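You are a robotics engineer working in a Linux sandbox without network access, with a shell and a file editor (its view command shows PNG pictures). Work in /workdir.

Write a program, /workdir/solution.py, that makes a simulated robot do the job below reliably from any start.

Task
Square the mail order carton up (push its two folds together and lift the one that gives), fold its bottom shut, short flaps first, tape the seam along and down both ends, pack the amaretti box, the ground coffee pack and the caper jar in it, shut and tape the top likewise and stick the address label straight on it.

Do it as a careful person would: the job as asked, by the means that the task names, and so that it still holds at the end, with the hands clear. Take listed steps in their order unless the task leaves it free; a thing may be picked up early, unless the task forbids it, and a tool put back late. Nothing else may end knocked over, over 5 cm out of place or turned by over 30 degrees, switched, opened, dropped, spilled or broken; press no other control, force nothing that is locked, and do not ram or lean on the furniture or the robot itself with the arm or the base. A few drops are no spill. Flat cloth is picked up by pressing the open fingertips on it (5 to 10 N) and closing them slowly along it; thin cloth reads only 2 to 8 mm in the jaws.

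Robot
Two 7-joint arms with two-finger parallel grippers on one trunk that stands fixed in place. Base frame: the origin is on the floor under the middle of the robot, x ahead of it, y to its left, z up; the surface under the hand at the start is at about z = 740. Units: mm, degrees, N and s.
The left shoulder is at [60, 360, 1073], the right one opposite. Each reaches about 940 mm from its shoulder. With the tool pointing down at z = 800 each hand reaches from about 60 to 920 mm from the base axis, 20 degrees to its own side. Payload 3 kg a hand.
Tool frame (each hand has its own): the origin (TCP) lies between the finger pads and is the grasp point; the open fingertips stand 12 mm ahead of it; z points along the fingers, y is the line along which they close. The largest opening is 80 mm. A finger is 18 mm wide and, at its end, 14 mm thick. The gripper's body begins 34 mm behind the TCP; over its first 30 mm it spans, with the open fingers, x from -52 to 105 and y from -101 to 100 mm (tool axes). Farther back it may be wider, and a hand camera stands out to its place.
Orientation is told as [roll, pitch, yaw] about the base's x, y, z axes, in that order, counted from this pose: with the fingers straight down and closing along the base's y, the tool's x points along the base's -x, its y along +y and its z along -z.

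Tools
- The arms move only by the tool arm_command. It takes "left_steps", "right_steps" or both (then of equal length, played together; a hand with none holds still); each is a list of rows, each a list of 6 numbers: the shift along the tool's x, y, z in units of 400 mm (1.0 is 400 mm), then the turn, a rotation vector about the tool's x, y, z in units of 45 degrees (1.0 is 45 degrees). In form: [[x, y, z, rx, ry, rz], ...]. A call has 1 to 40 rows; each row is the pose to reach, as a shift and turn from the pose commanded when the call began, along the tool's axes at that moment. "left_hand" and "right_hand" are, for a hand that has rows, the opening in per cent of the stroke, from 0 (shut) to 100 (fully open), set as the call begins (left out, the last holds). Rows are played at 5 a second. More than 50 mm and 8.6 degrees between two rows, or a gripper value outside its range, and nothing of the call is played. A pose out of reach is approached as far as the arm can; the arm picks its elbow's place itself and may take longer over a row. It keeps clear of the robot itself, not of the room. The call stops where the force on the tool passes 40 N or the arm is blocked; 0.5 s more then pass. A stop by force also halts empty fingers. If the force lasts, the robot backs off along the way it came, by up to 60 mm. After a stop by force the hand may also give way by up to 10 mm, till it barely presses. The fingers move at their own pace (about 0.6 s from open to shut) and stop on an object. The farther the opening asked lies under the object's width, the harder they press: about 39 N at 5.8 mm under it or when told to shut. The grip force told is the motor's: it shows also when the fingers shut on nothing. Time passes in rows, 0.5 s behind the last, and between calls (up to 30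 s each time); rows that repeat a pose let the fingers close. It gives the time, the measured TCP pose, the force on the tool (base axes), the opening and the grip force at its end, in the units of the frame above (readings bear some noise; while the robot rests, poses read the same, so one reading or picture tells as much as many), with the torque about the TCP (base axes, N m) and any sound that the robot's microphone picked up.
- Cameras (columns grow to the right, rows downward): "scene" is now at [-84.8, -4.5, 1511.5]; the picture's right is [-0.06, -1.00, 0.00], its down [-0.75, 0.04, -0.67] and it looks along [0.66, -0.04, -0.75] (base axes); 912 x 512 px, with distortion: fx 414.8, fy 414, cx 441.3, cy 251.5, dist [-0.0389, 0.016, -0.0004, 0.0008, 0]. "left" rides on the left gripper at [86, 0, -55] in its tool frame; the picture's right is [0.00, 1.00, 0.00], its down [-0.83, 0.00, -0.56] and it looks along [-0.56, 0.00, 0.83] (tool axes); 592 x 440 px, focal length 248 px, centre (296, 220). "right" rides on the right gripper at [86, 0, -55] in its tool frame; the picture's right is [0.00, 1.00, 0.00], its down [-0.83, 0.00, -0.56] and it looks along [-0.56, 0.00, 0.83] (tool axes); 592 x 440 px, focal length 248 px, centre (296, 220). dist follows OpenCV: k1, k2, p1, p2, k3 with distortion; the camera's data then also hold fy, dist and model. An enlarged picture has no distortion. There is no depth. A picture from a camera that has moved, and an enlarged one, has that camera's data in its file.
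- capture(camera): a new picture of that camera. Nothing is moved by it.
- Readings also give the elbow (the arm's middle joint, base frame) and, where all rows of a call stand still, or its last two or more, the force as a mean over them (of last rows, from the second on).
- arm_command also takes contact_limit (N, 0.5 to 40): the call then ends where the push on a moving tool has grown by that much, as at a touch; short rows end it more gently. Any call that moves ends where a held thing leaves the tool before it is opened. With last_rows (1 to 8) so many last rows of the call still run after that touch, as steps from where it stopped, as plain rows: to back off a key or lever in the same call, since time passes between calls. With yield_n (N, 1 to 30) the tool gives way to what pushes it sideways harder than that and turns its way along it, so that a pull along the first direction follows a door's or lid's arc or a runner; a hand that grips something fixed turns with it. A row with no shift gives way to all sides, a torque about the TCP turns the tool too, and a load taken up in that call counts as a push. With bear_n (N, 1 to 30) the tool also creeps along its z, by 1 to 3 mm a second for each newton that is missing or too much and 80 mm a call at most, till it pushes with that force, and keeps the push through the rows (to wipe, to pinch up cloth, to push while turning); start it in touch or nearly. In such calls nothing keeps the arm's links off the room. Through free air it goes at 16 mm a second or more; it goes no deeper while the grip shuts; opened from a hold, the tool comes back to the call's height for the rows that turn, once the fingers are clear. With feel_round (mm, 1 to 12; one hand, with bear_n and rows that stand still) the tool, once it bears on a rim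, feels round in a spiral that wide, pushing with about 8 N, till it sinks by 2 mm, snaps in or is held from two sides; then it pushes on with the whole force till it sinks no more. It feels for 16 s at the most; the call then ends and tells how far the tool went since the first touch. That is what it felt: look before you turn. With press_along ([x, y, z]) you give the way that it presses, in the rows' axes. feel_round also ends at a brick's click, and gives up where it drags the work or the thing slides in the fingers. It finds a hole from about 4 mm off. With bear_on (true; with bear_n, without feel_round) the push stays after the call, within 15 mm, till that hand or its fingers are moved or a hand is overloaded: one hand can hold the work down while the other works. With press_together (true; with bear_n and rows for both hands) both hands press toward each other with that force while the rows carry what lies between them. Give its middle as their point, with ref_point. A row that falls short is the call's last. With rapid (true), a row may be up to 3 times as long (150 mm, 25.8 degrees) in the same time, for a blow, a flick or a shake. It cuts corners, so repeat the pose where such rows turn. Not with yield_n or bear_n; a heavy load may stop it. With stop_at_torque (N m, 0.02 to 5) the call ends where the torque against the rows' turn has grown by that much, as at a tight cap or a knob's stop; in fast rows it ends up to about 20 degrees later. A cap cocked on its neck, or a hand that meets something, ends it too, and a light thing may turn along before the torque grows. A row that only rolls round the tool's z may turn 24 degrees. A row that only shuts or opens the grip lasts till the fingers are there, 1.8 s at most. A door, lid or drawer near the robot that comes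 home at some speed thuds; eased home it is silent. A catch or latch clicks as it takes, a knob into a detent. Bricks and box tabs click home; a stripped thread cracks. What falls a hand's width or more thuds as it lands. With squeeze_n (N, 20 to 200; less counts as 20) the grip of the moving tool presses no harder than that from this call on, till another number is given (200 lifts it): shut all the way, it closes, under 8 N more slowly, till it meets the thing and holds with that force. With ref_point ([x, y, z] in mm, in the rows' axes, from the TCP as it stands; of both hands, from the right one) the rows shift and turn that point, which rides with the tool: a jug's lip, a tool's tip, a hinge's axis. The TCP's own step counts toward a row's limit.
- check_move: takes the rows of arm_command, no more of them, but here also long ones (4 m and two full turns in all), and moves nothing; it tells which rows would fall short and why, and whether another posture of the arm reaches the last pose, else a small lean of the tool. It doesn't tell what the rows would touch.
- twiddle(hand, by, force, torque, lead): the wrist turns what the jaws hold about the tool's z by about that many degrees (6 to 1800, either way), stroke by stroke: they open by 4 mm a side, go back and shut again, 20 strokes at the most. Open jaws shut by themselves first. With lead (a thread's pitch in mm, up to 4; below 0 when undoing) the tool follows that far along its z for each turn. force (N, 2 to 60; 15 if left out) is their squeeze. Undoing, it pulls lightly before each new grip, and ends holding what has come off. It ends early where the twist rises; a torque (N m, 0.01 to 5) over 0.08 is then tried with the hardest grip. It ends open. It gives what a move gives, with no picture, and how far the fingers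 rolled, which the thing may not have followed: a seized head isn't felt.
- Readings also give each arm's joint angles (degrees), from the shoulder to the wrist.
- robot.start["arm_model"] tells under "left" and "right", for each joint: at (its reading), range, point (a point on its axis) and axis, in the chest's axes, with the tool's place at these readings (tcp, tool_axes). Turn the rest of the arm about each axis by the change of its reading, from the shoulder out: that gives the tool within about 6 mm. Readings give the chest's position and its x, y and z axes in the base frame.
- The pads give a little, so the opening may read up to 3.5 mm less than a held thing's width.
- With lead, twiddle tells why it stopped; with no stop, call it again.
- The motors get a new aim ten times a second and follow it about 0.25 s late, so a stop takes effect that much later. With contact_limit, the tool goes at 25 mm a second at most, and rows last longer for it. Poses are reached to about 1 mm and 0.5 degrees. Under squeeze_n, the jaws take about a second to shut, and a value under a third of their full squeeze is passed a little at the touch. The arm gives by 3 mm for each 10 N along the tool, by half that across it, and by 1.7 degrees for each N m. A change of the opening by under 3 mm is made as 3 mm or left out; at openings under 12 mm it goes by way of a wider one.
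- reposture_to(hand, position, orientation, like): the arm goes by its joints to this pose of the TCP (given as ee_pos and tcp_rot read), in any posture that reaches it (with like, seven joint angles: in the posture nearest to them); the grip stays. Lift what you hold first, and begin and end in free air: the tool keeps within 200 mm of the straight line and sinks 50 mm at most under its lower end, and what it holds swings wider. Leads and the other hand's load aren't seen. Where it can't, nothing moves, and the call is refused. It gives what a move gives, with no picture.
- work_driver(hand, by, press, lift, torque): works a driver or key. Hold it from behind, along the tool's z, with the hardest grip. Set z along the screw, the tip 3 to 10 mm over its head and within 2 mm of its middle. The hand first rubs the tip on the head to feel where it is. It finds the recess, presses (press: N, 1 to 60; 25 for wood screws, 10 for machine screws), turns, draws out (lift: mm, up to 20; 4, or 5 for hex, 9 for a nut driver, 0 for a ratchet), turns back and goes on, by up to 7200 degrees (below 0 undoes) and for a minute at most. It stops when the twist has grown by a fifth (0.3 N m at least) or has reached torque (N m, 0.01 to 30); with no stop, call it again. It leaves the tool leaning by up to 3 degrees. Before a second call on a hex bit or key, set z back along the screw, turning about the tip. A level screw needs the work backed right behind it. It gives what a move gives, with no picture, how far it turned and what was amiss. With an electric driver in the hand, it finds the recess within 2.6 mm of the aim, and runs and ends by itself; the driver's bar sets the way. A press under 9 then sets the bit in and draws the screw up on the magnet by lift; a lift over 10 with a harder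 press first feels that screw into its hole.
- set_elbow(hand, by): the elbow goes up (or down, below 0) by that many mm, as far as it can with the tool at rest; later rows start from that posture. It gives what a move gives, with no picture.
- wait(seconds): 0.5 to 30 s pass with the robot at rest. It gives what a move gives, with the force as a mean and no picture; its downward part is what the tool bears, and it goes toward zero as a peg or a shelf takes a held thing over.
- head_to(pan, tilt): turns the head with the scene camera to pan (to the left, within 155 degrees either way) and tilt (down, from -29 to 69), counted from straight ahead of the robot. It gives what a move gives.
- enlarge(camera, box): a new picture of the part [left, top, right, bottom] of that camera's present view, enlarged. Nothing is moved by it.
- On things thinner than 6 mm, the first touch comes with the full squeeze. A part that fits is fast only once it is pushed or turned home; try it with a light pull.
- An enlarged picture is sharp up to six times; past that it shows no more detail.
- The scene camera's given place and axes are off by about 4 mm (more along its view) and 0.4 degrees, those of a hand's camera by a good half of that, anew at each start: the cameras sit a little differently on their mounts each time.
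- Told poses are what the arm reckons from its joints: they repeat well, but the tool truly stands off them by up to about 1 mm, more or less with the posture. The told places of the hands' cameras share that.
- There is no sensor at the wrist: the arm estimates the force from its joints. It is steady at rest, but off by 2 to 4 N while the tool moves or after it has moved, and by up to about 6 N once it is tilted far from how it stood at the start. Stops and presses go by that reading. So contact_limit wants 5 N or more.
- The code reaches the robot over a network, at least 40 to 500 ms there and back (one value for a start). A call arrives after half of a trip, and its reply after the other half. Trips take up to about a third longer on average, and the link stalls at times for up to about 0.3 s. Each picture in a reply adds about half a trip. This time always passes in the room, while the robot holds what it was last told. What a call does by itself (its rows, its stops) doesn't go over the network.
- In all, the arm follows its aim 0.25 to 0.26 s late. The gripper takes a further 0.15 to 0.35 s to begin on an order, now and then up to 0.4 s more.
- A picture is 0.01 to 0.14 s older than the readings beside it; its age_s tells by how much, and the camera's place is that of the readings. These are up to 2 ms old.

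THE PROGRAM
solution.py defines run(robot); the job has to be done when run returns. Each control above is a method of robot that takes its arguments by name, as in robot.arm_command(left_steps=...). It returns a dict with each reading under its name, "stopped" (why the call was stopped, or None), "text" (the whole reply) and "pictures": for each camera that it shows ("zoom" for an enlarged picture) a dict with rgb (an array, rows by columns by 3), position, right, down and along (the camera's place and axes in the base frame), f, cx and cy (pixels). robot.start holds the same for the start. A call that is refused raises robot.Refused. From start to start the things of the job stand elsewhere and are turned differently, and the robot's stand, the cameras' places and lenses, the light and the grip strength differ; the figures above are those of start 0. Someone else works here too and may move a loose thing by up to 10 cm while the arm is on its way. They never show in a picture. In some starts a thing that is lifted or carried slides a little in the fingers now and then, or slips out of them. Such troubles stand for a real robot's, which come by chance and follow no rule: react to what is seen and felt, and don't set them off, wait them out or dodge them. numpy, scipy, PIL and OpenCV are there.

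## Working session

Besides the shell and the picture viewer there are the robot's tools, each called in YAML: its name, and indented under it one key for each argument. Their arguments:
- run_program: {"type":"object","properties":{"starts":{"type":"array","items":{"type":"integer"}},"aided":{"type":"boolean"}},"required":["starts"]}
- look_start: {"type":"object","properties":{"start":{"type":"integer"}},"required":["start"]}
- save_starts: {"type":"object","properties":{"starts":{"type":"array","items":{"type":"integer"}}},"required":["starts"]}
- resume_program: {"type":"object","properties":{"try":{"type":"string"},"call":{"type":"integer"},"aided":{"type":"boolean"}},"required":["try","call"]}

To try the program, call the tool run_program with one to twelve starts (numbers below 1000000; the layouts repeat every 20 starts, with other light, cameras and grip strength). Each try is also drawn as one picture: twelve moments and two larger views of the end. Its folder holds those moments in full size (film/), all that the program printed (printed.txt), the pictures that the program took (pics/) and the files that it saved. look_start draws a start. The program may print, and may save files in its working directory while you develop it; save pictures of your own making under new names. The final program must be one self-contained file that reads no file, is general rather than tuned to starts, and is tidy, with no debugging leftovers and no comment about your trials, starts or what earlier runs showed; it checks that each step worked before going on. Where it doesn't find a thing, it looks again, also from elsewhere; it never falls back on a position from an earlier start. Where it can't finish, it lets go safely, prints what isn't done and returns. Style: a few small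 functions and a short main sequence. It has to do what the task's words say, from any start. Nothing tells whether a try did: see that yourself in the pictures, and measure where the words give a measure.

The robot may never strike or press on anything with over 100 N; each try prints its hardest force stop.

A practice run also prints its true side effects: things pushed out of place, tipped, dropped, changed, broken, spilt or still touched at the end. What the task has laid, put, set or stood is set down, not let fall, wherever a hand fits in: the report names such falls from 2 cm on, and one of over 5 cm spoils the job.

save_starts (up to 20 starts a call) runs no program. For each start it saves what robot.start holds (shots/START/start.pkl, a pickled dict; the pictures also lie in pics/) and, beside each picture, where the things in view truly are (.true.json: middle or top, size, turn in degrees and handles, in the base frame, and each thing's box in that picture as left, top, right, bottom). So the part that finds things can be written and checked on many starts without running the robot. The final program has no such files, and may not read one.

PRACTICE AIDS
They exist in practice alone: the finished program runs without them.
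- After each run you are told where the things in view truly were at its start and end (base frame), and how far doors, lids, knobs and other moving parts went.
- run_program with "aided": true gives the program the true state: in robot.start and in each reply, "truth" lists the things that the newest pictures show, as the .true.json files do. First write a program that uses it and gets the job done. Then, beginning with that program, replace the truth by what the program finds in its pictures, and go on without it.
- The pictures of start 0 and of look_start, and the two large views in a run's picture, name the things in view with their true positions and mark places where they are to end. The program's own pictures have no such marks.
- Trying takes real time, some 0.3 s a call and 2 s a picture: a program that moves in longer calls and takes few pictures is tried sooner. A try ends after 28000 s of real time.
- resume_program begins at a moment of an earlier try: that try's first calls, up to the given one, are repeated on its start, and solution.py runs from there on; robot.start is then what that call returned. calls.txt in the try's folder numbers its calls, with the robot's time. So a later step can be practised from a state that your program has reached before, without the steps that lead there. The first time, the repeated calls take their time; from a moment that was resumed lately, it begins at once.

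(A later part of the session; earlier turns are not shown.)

```bash
cd /workdir && ls && wc -l src/*.py
```

```text
__pycache__
chk.py
chk2.py
chk3.py
cls.py
cstat.py
dev.py
drift.py
ed.py
geo.py
kin.py
last.sh
lay.py
lays.py
lg.sh
lib0.py
main.py
mk.sh
mont.py
pic.py
pics
pv.py
runs
scan_extra.py
shots
solution.py
src
src_054
src_055
src_057
src_062
src_065
src_070
start0
t1.py
t2.py
t3.py
t4.py
t5.py
t6.py
tab.py
tclear.py
tdraw.py
tl.sh
tplan.py
tr.sh
tspot.py
tv1.py
tv2.py
tv3.py
v
  159 src/a_geometry.py
  185 src/b_vision.py
  132 src/c_motion.py
  213 src/d_plan.py
  665 src/e_steps.py
   28 src/f_main.py
 1382 total
```

```bash
cd /workdir && cat src/a_geometry.py src/c_motion.py
```

```text
"""Sets up a mail order carton, packs it, tapes it and labels it. Lengths are in mm, angles in degrees."""
from contextlib import contextmanager, suppress
from dataclasses import dataclass

import cv2
import numpy as np
from scipy.spatial.transform import Rotation

X, Y, Z = np.eye(3)
LEFT, RIGHT = "left", "right"
SIDE = {LEFT: 1, RIGHT: -1}
DOWN = np.diag([-1.0, 1.0, -1.0])  # tool axes with the fingers down, closing along y
TABLE = 740
TIP = 12  # from the TCP to the fingertips

# The carton: half its length and width between the creases, its walls' and flaps' height.
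LENGTH, WIDTH, WALL, FLAP = 112, 76.5, 112, 75
GOODS = {  # colour, size, and the opening to ask for a grip that leaves no dent
    "amaretti box": ("red", (100, 52, 50), 47.5),
    "ground coffee pack": ("green", (90, 48, 45), 41),
    "caper jar": ("gold", (52, 52, 60), 34),
}


class Trouble(Exception):
    """A step did not go as it should."""


class OutOfReach(Trouble):
    """An arm fell short of its aim."""


def require(condition, complaint):
    if not condition:
        raise Trouble(complaint)


# ---------------------------------------------------------------- geometry

def sin(angle):
    return np.sin(np.radians(angle))


def cos(angle):
    return np.cos(np.radians(angle))


def wrap(angle, period=360, around=0):
    return (angle - around + period / 2) % period - period / 2 + around


def turn(axis, angle):
    return Rotation.from_rotvec(np.multiply(axis, angle), degrees=True).as_matrix()


def rotvec(matrix):
    return Rotation.from_matrix(matrix).as_rotvec(degrees=True)


def distance(a, b):
    return np.linalg.norm(np.subtract(a, b), axis=-1)


@dataclass(frozen=True)
class Place:
    """A point of the table and a heading; its own coordinates are along, across (to the left) and up."""
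    x: float
    y: float
    yaw: float = 0.0

    @property
    def xy(self):
        return np.array([self.x, self.y])

    @property
    def axes(self):
        c, s = cos(self.yaw), sin(self.yaw)
        return np.array([[c, -s, 0], [s, c, 0], [0, 0, 1]])

    def world(self, points):
        return np.asarray(points) @ self.axes.T + (self.x, self.y, TABLE)

    def local(self, points):
        return (np.asarray(points) - (self.x, self.y, TABLE)) @ self.axes

    def moved(self, along=0, across=0, yaw=0):
        return Place(*self.world((along, across, 0))[:2], self.yaw + yaw)

    def pose(self, along, across, up, yaw=0, roll=0, pitch=0):
        """The tool pose here: fingers down, turned by yaw, then leaned about this place's own axes."""
        return self.world((along, across, up)), self.axes @ turn(Y, pitch) @ turn(X, roll) @ turn(Z, yaw) @ DOWN


def between(a, b, count):
    return [Place(*values) for values in np.linspace((a.x, a.y, a.yaw), (b.x, b.y, b.yaw), count)]


def offset(pose, shift=(0, 0, 0), tool=(0, 0, 0)):
    """The pose shifted along the base's axes and along its own."""
    return pose[0] + shift + pose[1] @ tool, pose[1]


def block(along, across, up):
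    """The points of a lattice; with two values each, the corners of a block."""
    return np.array([(a, b, c) for a in along for b in across for c in up], float)


def disc(radius, up, along=0, across=0):
    return np.array([(along + radius * cos(a), across + radius * sin(a), z) for a in range(0, 360, 15) for z in up])


def patch(along, across):
    """Points spread over a rectangle."""
    return block(*(np.linspace(a, b, int((b - a) / 12) + 2) for a, b in (along, across)), [0])


def gap(points, place, along, across):
    """How far the nearest of the points lies outside a rectangle of that place (below 0: inside)."""
    low, high = np.transpose([along, across])
    out = np.abs(place.local(points)[:, :2] - (low + high) / 2) - (high - low) / 2
    return (np.linalg.norm(np.maximum(out, 0), axis=1) + np.minimum(out.max(axis=1), 0)).min()


# ---------------------------------------------------------------- shapes, each a list of convex parts

def carton_shape(shear, short=0, long=0, upright=False):
    """The standing carton, its upper flaps folded in by these angles; upright: on its shut bottom."""
    base, lower = (2, 90) if upright else (FLAP, 0)
    slant = np.array([cos(shear), sin(shear), 0])
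    parts = []
    for side in (1, -1):
        end = side * LENGTH * X, (WIDTH - 1) * slant, side * np.cross(slant, Z), short, 4
        flank = side * WIDTH * slant, (LENGTH - 1) * X, side * Y, long, 0
        for middle, half, out, upper, sunk in (end, flank):
            corners = middle + block((-1, 1), (-1.7, 1.7), [0]) @ (half, out, Z)
            sheets = [(base, WALL * Z)] + [(level, FLAP * (way * cos(fold) * Z - sin(fold) * out))
                                           for level, way, fold in ((base + sunk, -1, lower), (base + WALL - sunk, 1, upper))]
            parts += [np.r_[corners, corners + extent] + level * Z for level, extent in sheets]
    return parts


def lying_shape(shear):
    """The carton on its front wall; the bottom flaps point across, the left fold lies ahead."""
    rest = np.array([0, -FLAP - WALL / 2, WIDTH * sin(shear) + 3.5])
    return [part @ turn(X, 90) + rest for part in carton_shape(shear)]


def good_shape(name):
    length, width, height = GOODS[name][1]
    if name == "caper jar":
        return [disc(19.5, (height - 9, height))]  # its lid
    return [block((-length / 2, length / 2), (-width / 2, width / 2), (0, height))]


def label_shape(up):
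    return [block((-57, 57), (-38, 38), [up])]


GUN_SHAPE = [disc(35, [56], 36.5, 10), block((-153, -22), (-27.5, -7.5), (9, 37))]  # its red hub and handle


# ---------------------------------------------------------------- motion

HOME = {LEFT: (np.array([450, 420, 1100]), DOWN), RIGHT: (np.array([450, -560, 1100]), DOWN)}
EASY_POSTURE = [0, -20, 0, 135, 0, 65, 10]  # joint angles with the elbow up
MID_YAW = {LEFT: -65, RIGHT: 55}  # the middle of each wrist's range


def coordinates(hand, pose):
    """A pose as position, lean and yaw; going straight between these keeps the wrist in its range."""
    position, axes = pose
    hinge = np.cross(-Z, axes[:, 2])
    lean = hinge / max(np.linalg.norm(hinge), 1e-9) * np.degrees(np.arccos(np.clip(-axes[2, 2], -1, 1)))
    return np.r_[position, lean, wrap(rotvec(turn(lean, -1) @ axes @ DOWN)[2], 360, MID_YAW[hand])]


class Robot:
    """The robot's controls, in terms of tool poses (position, axes) in the base frame."""

    def __init__(self, controls):
        self.controls, self.state = controls, controls.start
        self.aim = {hand: self.pose(hand) for hand in SIDE}
        self.camera_error = {hand: np.zeros(3) for hand in SIDE}  # in tool axes

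    def call(self, control, **arguments):
        try:
            self.state = {**self.state, **getattr(self.controls, control)(**arguments)}
        except self.controls.Refused as refusal:
            raise Trouble(f"{control} was refused: {refusal}") from refusal

    def read(self, hand, reading):
        return np.array(self.state[f"{hand}_{reading}"], float)

    def pose(self, hand):
        turned = Rotation.from_euler("xyz", self.read(hand, "tcp_rot"), degrees=True).as_matrix()
        return self.read(hand, "ee_pos"), turned @ DOWN

    def force(self, hand):
        self.call("wait", seconds=0.5)
        return self.read(hand, "ft_force")

    def holds(self, hand):
        return self.read(hand, "finger_force") > 2 and self.read(hand, "opening") > 15

    def picture(self, camera):
        picture = Picture(self.controls.capture(camera=camera)["pictures"][camera], camera in SIDE)
        if camera in SIDE:
            picture.origin -= self.aim[camera][1] @ self.camera_error[camera]
        return picture

    def steps(self, hand, poses):
        position, axes = self.aim[hand]
        return {hand + "_steps": [np.r_[(p - position) @ axes / 400, rotvec(axes.T @ a) / 45].tolist() for p, a in poses]}

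    def reaches(self, hand, *poses):
        return "fall short" not in self.controls.check_move(**self.steps(hand, poses))["text"]

    def play(self, paths, step=45, grip=None, **options):
        """Takes the hands through their poses together, in rows of that step. Tells if a touch ended it."""
        legs = np.array([[coordinates(hand, pose) for pose in (self.aim[hand], *path)] for hand, path in paths.items()])
        rows = []
        for start, end in zip(legs.swapaxes(0, 1), legs.swapaxes(0, 1)[1:]):
            swing = distance(start[:, 3:6], end[:, 3:6]) + abs(start[:, 6] - end[:, 6])
            count = max(distance(start[:, :3], end[:, :3]).max() / step, swing.max() / np.clip(step / 2, 3, 8), 0.5)
            rows += list(np.linspace(start, end, int(np.ceil(count)) + 1)[1:])
        if grip is not None:
            options.update({hand + "_hand": min(grip / 0.8, 100) for hand in paths})
        for first in range(0, len(rows), 40):
            for index, hand in enumerate(paths):
                poses = [(row[index, :3], turn(row[index, 3:6], 1) @ turn(Z, row[index, 6]) @ DOWN)
                         for row in rows[first:first + 40]]
                options.update(self.steps(hand, poses))
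                self.aim[hand] = poses[-1]
            self.call("arm_command", **options)
            short = max(self.settle(hand) for hand in paths)
            if self.state["stopped"]:
                require("contact_limit" in options, f"the arm was stopped: {self.state['stopped']}")
                return True
            if short > 15 and "bear_n" not in options:
                raise OutOfReach("a pose is out of reach")
        return False

    def settle(self, hand):
        """Takes the reached pose for the aim where the arm fell short of it, and tells by how much."""
        position, axes = self.pose(hand)
        shift, swing = distance(position, self.aim[hand][0]), np.linalg.norm(rotvec(axes.T @ self.aim[hand][1]))
        force, torque = (np.linalg.norm(self.read(hand, "ft_" + load)) for load in ("force", "torque"))
        if self.state["stopped"] or shift > 2.5 + 0.35 * force or swing > 2 + 2 * torque:
            self.aim[hand] = position, axes
            return shift + swing
        return 0

    def move(self, hand, *poses, **options):
        return self.play({hand: poses}, **options)

    def shift(self, hand, by, **options):
        return self.move(hand, offset(self.aim[hand], by), **options)

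    def both(self, pose_of, *waypoints, **options):
        return self.play({hand: [pose_of(hand, *point) for point in waypoints] for hand in SIDE}, **options)

    def grip(self, opening, *hands, **options):
        """Sets the opening and tells the narrowest one reached."""
        self.play({hand: [self.aim[hand]] * 8 for hand in hands}, grip=opening, **options)
        return min(self.read(hand, "opening") for hand in hands)

    def rest(self, *hands):
        """Lifts the hands and takes them aside. An arm that falls short, or ends twisted, goes by its joints."""
        lifted = {hand: offset(self.aim[hand], max(0, 1060 - self.aim[hand][0][2]) * Z) for hand in hands}
        with suppress(OutOfReach):
            self.play({hand: [lifted[hand], HOME[hand]] for hand in hands})
        for hand in hands:
            if distance(self.aim[hand][0], HOME[hand][0]) > 10 or max(abs(self.read(hand, "joint angles")[[2, 4]])) > 30:
                self.call("reposture_to", hand=hand, position=HOME[hand][0].tolist(), orientation=[0, 0, 0], like=EASY_POSTURE)
                self.aim[hand] = self.pose(hand)

    def let_go(self):
        """Opens both hands a little, draws them back along their fingers and takes them aside."""
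        for hand in SIDE:
            with suppress(Trouble):
                self.grip(self.read(hand, "opening") + 12, hand)
                self.move(hand, offset(self.aim[hand], 15 * Z, -45 * Z), step=10)
        for hand in SIDE:
            with suppress(Trouble):
                self.rest(hand)


def from_side(place, hand, along, out, up, lean):
    """The pose with the fingertips that far out on the hand's own side, spread lengthwise, leaning in from there."""
    side = SIDE[hand]
    return offset(place.pose(along, side * out, up, yaw=-90 * side, roll=-lean * side), tool=-TIP * Z)
```

```bash
cd /workdir && cat src/b_vision.py src/d_plan.py src/f_main.py
```

```text
# ---------------------------------------------------------------- vision

ANY = (-9, 9)
CARD, TAPE = ((0.08, 0.29), (-0.52, -0.15), ANY), ((0.27, 0.7), (-9, -0.52), ANY)
COLOURS = {  # ranges of log(red/green), log(blue/green) and log(brightness), each against the table's grey
    "card": [CARD],
    "tape": [TAPE],
    "carton": [CARD, TAPE],
    "red": [((0.55, 9), (-0.45, 9), ANY), ((0.2, 9), (-0.07, 9), (0, 9))],  # plain, and under glare
    "green": [((-9, -0.13), (-0.6, 0.1), ANY)],
    "gold": [((0.08, 0.36), (-9, -0.52), ANY)],
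    "white": [((-0.12, 0.12), (-0.2, 0.15), (0.72, 9))],
    "table": [((-0.08, 0.08), (-0.1, 0.1), (-0.7, 0.6))],
}
FINGER_ROW = 280  # in a hand's picture, the fingers show below this row


class Picture:
    """A camera's picture with its colour cast taken out."""

    def __init__(self, data, on_hand):
        self.origin = np.array(data["position"], float)
        self.axes = np.array([data["right"], data["down"], data["along"]], float)
        self.lens = np.array([[data["f"], 0, data["cx"]], [0, data.get("fy") or data["f"], data["cy"]], [0, 0, 1]])
        rgb = np.ascontiguousarray(data["rgb"][:, :, :3])
        if data.get("dist") is not None:
            rgb = cv2.undistort(rgb, self.lens, np.array(data["dist"], float))
        red, green, blue = np.moveaxis(np.log(cv2.GaussianBlur(rgb.astype(np.float32), (0, 0), 0.8) + 4), 2, 0)
        tones = np.dstack([red - green, blue - green, green])
        samples = tones[::4, ::4].reshape(-1, 3)
        samples = samples[(samples[:, 2] > 3.3) & (samples[:, 2] < 4.8)]
        grey = np.array([0.05, -0.05, 4.2])
        for radius in (0.2, 0.12, 0.08, 0.05):
            near = samples[distance(samples[:, :2], grey[:2]) < radius]
            grey = np.median(near, axis=0) if len(near) else grey
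        self.tones = tones - grey
        self.open = np.ones(green.shape, bool)
        self.open[FINGER_ROW:] = not on_hand
        self.print_size = 7 if on_hand else 3

    def mask(self, colour):
        return np.any([cv2.inRange(self.tones, *np.transpose(ranges).astype(float)) for ranges in COLOURS[colour]], axis=0)

    def carton_mask(self, filled):
        """Card and tape; filled: with the goods or the label that they enclose."""
        mask = self.mask("carton").astype(np.uint8)
        outlines = cv2.findContours(cv2.medianBlur(mask, 3), cv2.RETR_EXTERNAL, cv2.CHAIN_APPROX_SIMPLE)[0]
        return (cv2.drawContours(mask, outlines, -1, 1, cv2.FILLED) if filled else mask) > 0

    def pixels(self, points):
        seen = (points - self.origin) @ self.axes.T @ self.lens.T
        return seen[:, :2] / np.maximum(seen[:, 2:], 20)

    def tones_at(self, points):
        return cv2.remap(self.tones, self.pixels(points).astype(np.float32)[None], None, cv2.INTER_NEAREST)[0]

    def shows(self, colour, points):
        """Tells for each of these points whether the picture has the colour there."""
        pixels = self.pixels(points).astype(np.float32)[None]
        return cv2.remap(self.mask(colour).astype(np.uint8), pixels, None, cv2.INTER_NEAREST)[0] > 0

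    def points(self, pixels, up):
        """Where these pixels lie, if that is so high over the table."""
        rays = np.c_[pixels, np.ones(len(pixels))] @ np.linalg.inv(self.lens).T @ self.axes
        return self.origin + rays * ((TABLE + up - self.origin[2]) / np.minimum(rays[:, 2:], -0.05))

    def draw(self, parts, place):
        canvas = np.zeros(self.open.shape, np.uint8)
        for part in parts:
            corners = np.round(self.pixels(place.world(part)) * 16).astype(np.int32)
            cv2.fillConvexPoly(canvas, cv2.convexHull(corners), 1, shift=4)
        return canvas

    def blobs(self, colour):
        """The convex outlines of the patches of a colour, largest first. Pale print counts with a patch."""
        mask = self.mask(colour).astype(np.uint8)
        if colour in ("red", "green"):
            reach = np.ones((self.print_size,) * 2)
            mask |= cv2.dilate(cv2.medianBlur(mask, 3), reach) & (self.tones[:, :, 2] > 0.6) & ~self.mask("card")
            mask = cv2.morphologyEx(mask, cv2.MORPH_CLOSE, reach)
        mask = cv2.medianBlur(mask, 3)
        outlines = cv2.findContours(mask, cv2.RETR_EXTERNAL, cv2.CHAIN_APPROX_NONE)[0]
        return sorted((cv2.convexHull(o)[:, 0] for o in outlines if len(o) > 12), key=cv2.contourArea, reverse=True)

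    def footprint(self, outline, up):
        """The place, length and width of the least rectangle round an outline at that height."""
        (x, y), (length, width), yaw = cv2.minAreaRect(self.points(outline, up)[:, :2].astype(np.float32))
        if width > length:
            length, width, yaw = width, length, yaw + 90
        return Place(x, y, wrap(yaw, 180)), length, width

    def filled(self, outlines):
        canvas = np.zeros(self.open.shape, np.uint8)
        for outline in outlines:
            cv2.fillConvexPoly(canvas, outline, 1)
        return canvas > 0

    def fit(self, mask, shape, place, angles=(), step=8.0):
        """Shifts, turns and folds shape(*angles) till it covers the mask best. Gives place, angles and the match."""
        gain = cv2.GaussianBlur(np.where(mask, 1, -1).astype(np.float32), (0, 0), 1.5) * self.open

        def drawn(values):
            return self.draw(shape(*values[3:]), Place(*values[:3]))

        def score(values):
            return gain[drawn(values) > 0].sum()

        values = np.array([place.x, place.y, place.yaw, *angles], float)
        best = score(values)
        moves = np.diag([1, 1] + [0.6] * (len(values) - 2))
        while step > 0.2:
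            before = best
            for move in (*moves, *-moves):
                while (trial := score(values + step * move)) > best:
                    values, best = values + step * move, trial
            step = step if best > before else step / 2
        inside = drawn(values)
        near = (cv2.dilate(inside, np.ones((15, 15))) > 0) & self.open
        match = (mask & (inside > 0))[near].sum() / max((mask | (inside > 0))[near].sum(), 1)
        return Place(*values[:3]), values[3:], match


def find_block(picture, colour, parts, wanted):
    """The place of a one-coloured convex thing, among the patches that wanted(place) accepts; or None."""
    found = []
    low, high = parts[0].min(axis=0), parts[0].max(axis=0)
    for outline in picture.blobs(colour):
        place, length, width = picture.footprint(outline, (low[2] + high[2]) / 2)
        if wanted(place) and 0.7 < length / (high - low)[0] < 1.9 and 0.7 < width / (high - low)[1] < 2.6:
            mask = picture.filled([outline])
            found += [picture.fit(mask, lambda: parts, place.moved(yaw=yaw)) for yaw in (0, 60, -60)]
    place, _, match = max(found, key=lambda fit: fit[2], default=(None, None, 0))
    return Place(place.x, place.y, wrap(place.yaw, 180)) if match > 0.72 else None


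def find_good(picture, name, wanted):
    return find_block(picture, GOODS[name][0], good_shape(name), wanted)


def find_label(picture, wanted, up=75):
    return find_block(picture, "white", label_shape(up), wanted)


def find_gun(picture, wanted):
    found = []
    outlines = [o for o in picture.blobs("red") if wanted(picture.footprint(o, 30)[0])]
    for outline in outlines:
        hub, length, width = picture.footprint(outline, 56)
        if 42 < width and length < 95:
            for yaw in range(-180, 180, 30):
                guess = Place(hub.x, hub.y, yaw).moved(-37, -10)
                found.append(picture.fit(picture.filled(outlines), lambda: GUN_SHAPE, guess))
    place, _, match = max(found, key=lambda fit: fit[2], default=(None, None, 0))
    return Place(place.x, place.y, wrap(place.yaw)) if match > 0.72 else None


def find_flat_carton(picture, wanted):
    for outline in picture.blobs("card"):
        place, length, width = picture.footprint(outline, 8)
        if wanted(place) and abs(length - 375) < 50 and abs(width - 262) < 50:
            place = Place(place.x, place.y, wrap(place.yaw, 180, 80))
            place, _, match = picture.fit(picture.mask("card"), lambda: lying_shape(2), place)
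            if match > 0.8:
                return place
    return None


def find_table(picture):
    """The x of the table's front edge, the y of its left one, and points along the foot of the leaflet behind."""
    xs, ys = np.arange(200, 1200, 4), np.arange(-700, 700, 4)
    pixels = picture.pixels(block(xs, ys, [TABLE])).astype(np.float32).reshape(len(xs), len(ys), 2)

    def plan(colour):
        mask = cv2.remap(picture.mask(colour).astype(np.uint8), pixels, None, cv2.INTER_NEAREST)
        return cv2.morphologyEx(mask, cv2.MORPH_OPEN, np.ones((5, 5)))

    _, patches, sizes, _ = cv2.connectedComponentsWithStats(plan("table"))
    top = patches == 1 + sizes[1:, cv2.CC_STAT_AREA].argmax()
    front = np.percentile(xs[top[:, top.any(axis=0)].argmax(axis=0)], 20) + 10
    left = np.median(ys[::-1][top[abs(xs - front - 200) < 150, ::-1].argmax(axis=1)]) - 10
    paper = plan("white") * (xs > front + 340)[:, None]
    paper[-1] = 1
    return front, left, np.c_[xs[paper.argmax(axis=0)], ys, np.full(len(ys), TABLE)][(ys < 0)][::4]


# ---------------------------------------------------------------- where things are, and where to work

SHOULDER = {LEFT: (60, 360), RIGHT: (60, -360)}
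REACH = 775  # from the shoulder, with the fingers down
CARRY = 230  # the TCP's height over the table with goods in the hand


@dataclass
class Bench:
    """What is known of the table and the things on it."""
    front: float
    left: float
    leaflet: np.ndarray
    carton: Place
    gun: Place
    label: Place
    goods: dict
    spot: Place = None  # where the carton is closed
    dropped_gun: Place = None  # where the gun slipped out of the hand
    upright: bool = False  # it stands on its taped bottom

    @property
    def rim(self):
        """The height of the upper flaps' creases."""
        return WALL if self.upright else FLAP + WALL

    def feeder_points(self):
        return self.label.world(np.r_[patch((-42, 85), (-60, 60)), patch((-57, -42), (-38, 38))])

    def gun_points(self):
        parts = disc(54, [0], 36, 10), patch((-153, -22), (-28, -6)), patch((90, 153), (-62, -15))
        return self.gun.world(np.concatenate(parts))

    def low_points(self, without):
        """The feeder and the other goods."""
        others = [good_points(name, place) for name, place in self.goods.items() if name != without]
        return np.concatenate([self.feeder_points(), *others])


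def good_points(name, place):
    length, width, _ = GOODS[name][1]
    if name == "caper jar":
        return place.world(disc(width / 2, [0]))
    return place.world(patch((-length / 2, length / 2), (-width / 2, width / 2)))


def spare_reach(hand, place, along=0, across=0):
    return REACH - distance(place.world((along, across, 0))[:2], SHOULDER[hand])


def within_reach(hand, place, up):
    """The place itself, or the nearest one that the hand can get over at that height."""
    way, limit = place.xy - SHOULDER[hand], np.sqrt((REACH - 56) ** 2 - (up - 100) ** 2) + 75
    return Place(*(SHOULDER[hand] + way * min(1, limit / np.linalg.norm(way))), place.yaw)


def search(finder, what, robot, hand, near, up):
    """Finds a thing with a hand's camera: from over where it should be, then from round about."""
    for along, across in ((0, 0), (-90, 0), (0, 110), (0, -110), (60, 0)):
        with suppress(OutOfReach):
            robot.move(hand, within_reach(hand, near.moved(along, across), up).pose(0, 0, up))
            if (found := finder(robot.picture(hand))) is not None:
                return found
    raise Trouble(f"the {what} is not to be seen")


def within(place, radius):
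    return lambda other: distance(other.xy, place.xy) < radius


def sight_flat_carton(robot, near, yaw=0):
    def finder(picture):
        return find_flat_carton(picture, within(near, 200))
    return search(finder, "flat carton", robot, RIGHT, Place(near.x, near.y, yaw).moved(-10), 370)


def calibrate(robot, near):
    """Sights the flat carton from opposite sides: half the difference is the error of the right hand's camera."""
    first = sight_flat_carton(robot, near)
    second = sight_flat_carton(robot, first, yaw=180)
    error = np.r_[first.xy - second.xy, 0] / 2
    require(np.linalg.norm(error) < 10, "the flat carton has been moved")
    robot.camera_error[RIGHT] += error @ DOWN
    return Place(*(first.xy - error[:2]), first.yaw)


def sight_shape(robot, bench, shape, guesses, up):
    """Fits shape(*angles) to the carton from that high over it. Keeps its place and gives the angles."""
    def finder(picture):
        fits = [picture.fit(picture.carton_mask(bench.upright), shape, bench.carton, angles, step=16) for angles in guesses]
        place, fitted, match = max(fits, key=lambda fit: fit[2])
        return (place, fitted) if match > 0.76 else None
    bench.carton, fitted = search(finder, "carton", robot, RIGHT, Place(bench.carton.x - 20, bench.carton.y), up)
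    return fitted


def sight_carton(robot, bench, shear=90, short=0, long=0):
    """Measures the standing carton, starting from these angles of its walls and upper flaps."""
    def shape(*angles):
        return carton_shape(*angles, bench.upright)
    return sight_shape(robot, bench, shape, [(shear, short, long)], bench.rim + 285)


def survey(robot):
    """Looks the table over with the head's camera, whose aim is checked by a hand's."""
    for pan, tilt in ((-10, 48), (-20, 42), (5, 42)):
        robot.rest(LEFT, RIGHT)
        robot.call("head_to", pan=pan, tilt=tilt)
        picture = robot.picture("scene")
        front, left, _ = find_table(picture)

        def on_table(place):
            return front < place.x < front + 620 and -1000 < place.y < left

        rough = find_flat_carton(picture, on_table)
        if rough is None:
            continue
        carton = calibrate(robot, rough)
        rays = [place.world(8 * Z) - picture.origin for place in (rough, carton)]
        error = np.cross(*rays) / np.prod(np.linalg.norm(rays, axis=1))
        picture.axes = picture.axes @ Rotation.from_rotvec(error).as_matrix().T
        goods = {name: find_good(picture, name, lambda place: on_table(place) and place.y > carton.y) for name in GOODS}
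        gun = find_gun(picture, lambda place: on_table(place) and place.y < carton.y)
        label = find_label(picture, on_table)
        if None not in (gun, label, *goods.values()):
            return Bench(*find_table(picture), carton, gun, label, goods)
    raise Trouble("not all the things of the job are to be seen")


def choose_spot(bench):
    """A place for the carton with room round it, that both arms and the tape gun can work."""
    feeder, gun = bench.feeder_points(), bench.gun_points()

    def merit(spot):
        near_end = distance(spot.world((-390, -195, 0))[:2], SHOULDER[RIGHT])  # the wrist, as it tapes there
        room = min(spare_reach(LEFT, spot, 53, 15), spare_reach(LEFT, spot, 0, -43), (near_end - 210) / 3,
                   max(spare_reach(LEFT, spot, 189) + 60, spare_reach(RIGHT, spot, 189) + 35),
                   spot.x - bench.front - 90,
                   gap(bench.leaflet, spot, (-165, 165), (-120, 120)),
                   gap(feeder, spot, (-115, 115), (-215, 215)), gap(feeder, spot, (0, 190), (-40, 40)),
                   gap(gun, spot, (-100, 100), (-190, 190)))
        return min(room, 12) - 0.04 * distance(spot.xy, (555, -170)) - 0.1 * spot.yaw

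    spots = (Place(x, y, min(24, 25 + (x + y - 350) / 15, 25 - (x - 550) / 6) - less)  # turned as far as the arms allow
             for x in range(480, 660, 5) for y in range(-260, -40, 5) for less in (0, 2, 4))
    return max(spots, key=merit)


def opening_zones(start, flat):
    """The rectangles that the flat carton slides through, and that the hands need at its folds."""
    slide = [(place, (-188, 188), (-134, 134)) for place in between(start, flat, 5)[1:]]
    hands = [(flat, sorted((side * 185, side * out)), (-half, half))
             for side in (1, -1) for out, half in ((245, 103), (322, 15))]
    return slide + hands


def choose_flat_place(bench, tolerance):
    """Where the flat carton has room to be opened and stood up; its own place if that is nearly as good."""
    start = bench.carton
    fixed = np.concatenate([bench.feeder_points(), bench.gun_points(), bench.leaflet])

    def merit(flat):
        room = min(spare_reach(LEFT, flat, 205) + 20, spare_reach(LEFT, flat) + 75, spare_reach(LEFT, flat, 0, 111) + 20,
                   flat.x - bench.front - 80, flat.x - 505, 3 * (35 - abs(flat.yaw - 87)))
        if room > -10:
            room = min(room, *(gap(fixed, *zone) for zone in opening_zones(start, flat)))
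        return min(room, 25) - 0.01 * distance(flat.xy, (570, -215)) - 0.1 * abs(flat.yaw - 90)

    places = (Place(x, y, yaw) for x in range(510, 680, 15) for y in range(-345, -60, 15) for yaw in range(60, 116, 5))
    best = max(places, key=merit)
    return start if merit(start) > min(merit(best) - tolerance, 10) else best


def grasp_room(bench, name, grasp, boxed):
    """The room for a hand at this grasp; boxed: with the open carton at its spot."""
    half = GOODS[name][1][1] / 2 + 33
    room = gap(bench.low_points(name), grasp, (-9, 9), (-half, half))
    if boxed:
        carton = bench.spot.world(patch((-118, 118), (-143, 143)))
        room = min(room, gap(carton, grasp, (-20, 20), (-101, 101)), gap(carton, grasp, (-110, 54), (-16, 16)))
    return room


def choose_grasp(bench, name, hand, boxed=False):
    """The best place for the hand over one of the goods, and the room it has."""
    place, is_round, boxed = bench.goods[name], name == "caper jar", boxed or bench.upright
    yaws = [yaw for yaw in place.yaw + np.arange(-360, 361, 15 if is_round else 180) if -200 < SIDE[hand] * yaw < 45]
    shifts = [0] if boxed or is_round else range(-36, 37, 6)
    best = max((Place(*place.moved(shift).xy, yaw) for shift in shifts for yaw in yaws),
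               key=lambda grasp: min(grasp_room(bench, name, grasp, boxed), 15)
               - 0.15 * distance(grasp.xy, place.xy) - 0.01 * abs(SIDE[hand] * grasp.yaw + 45))
    return best, grasp_room(bench, name, best, boxed)


def choose_hand(place):
    return LEFT if spare_reach(LEFT, place) > min(spare_reach(RIGHT, place), -5) else RIGHT


def choose_parking(bench, name, hand, zones):
    """A free place for one of the goods, out of these zones."""
    others = bench.low_points(name)

    def merit(place):
        own = good_points(name, place)
        room = min(spare_reach(LEFT, place) - 40, spare_reach(hand, place) + 15,
                   place.x - bench.front - 60, bench.left - place.y - 60,
                   grasp_room(bench, name, place, True), gap(others, place, (-70, 70), (-70, 70)),
                   gap(bench.leaflet, place, (-130, 130), (-130, 130)), *(gap(own, *zone) for zone in zones))
        return min(room, 25) - 0.02 * distance(place.xy, bench.goods[name].xy)

    return max((Place(x, y, yaw) for x in range(400, 800, 30) for y in range(40, 420, 30) for yaw in (0, -90)), key=merit)


# ---------------------------------------------------------------- the job

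STEPS = (make_room, open_carton, stand_carton_up, square_carton, turn_carton_to_spot, fold_short_bottom_flaps,
         fold_long_bottom_flaps, tape_seam, turn_over, splay_top, pack_goods, fold_top, tape_seam, stick_label)


def attempt(step, robot, *arguments):
    """Does a step; after a trouble, the hands let go and it begins again with a new look."""
    for tries_left in (2, 1, 0):
        try:
            return step(robot, *arguments)
        except Trouble as trouble:
            print(f"{step.__name__}: {trouble}")
            robot.let_go()
            require(tries_left, trouble)


def run(controls):
    robot, to_do = Robot(controls), list(STEPS)
    try:
        bench = attempt(survey, robot)
        while to_do:
            attempt(to_do[0], robot, bench)
            to_do.pop(0)
    except Trouble:
        print("Not done:", ", ".join(step.__name__.replace("_", " ") for step in to_do))
```

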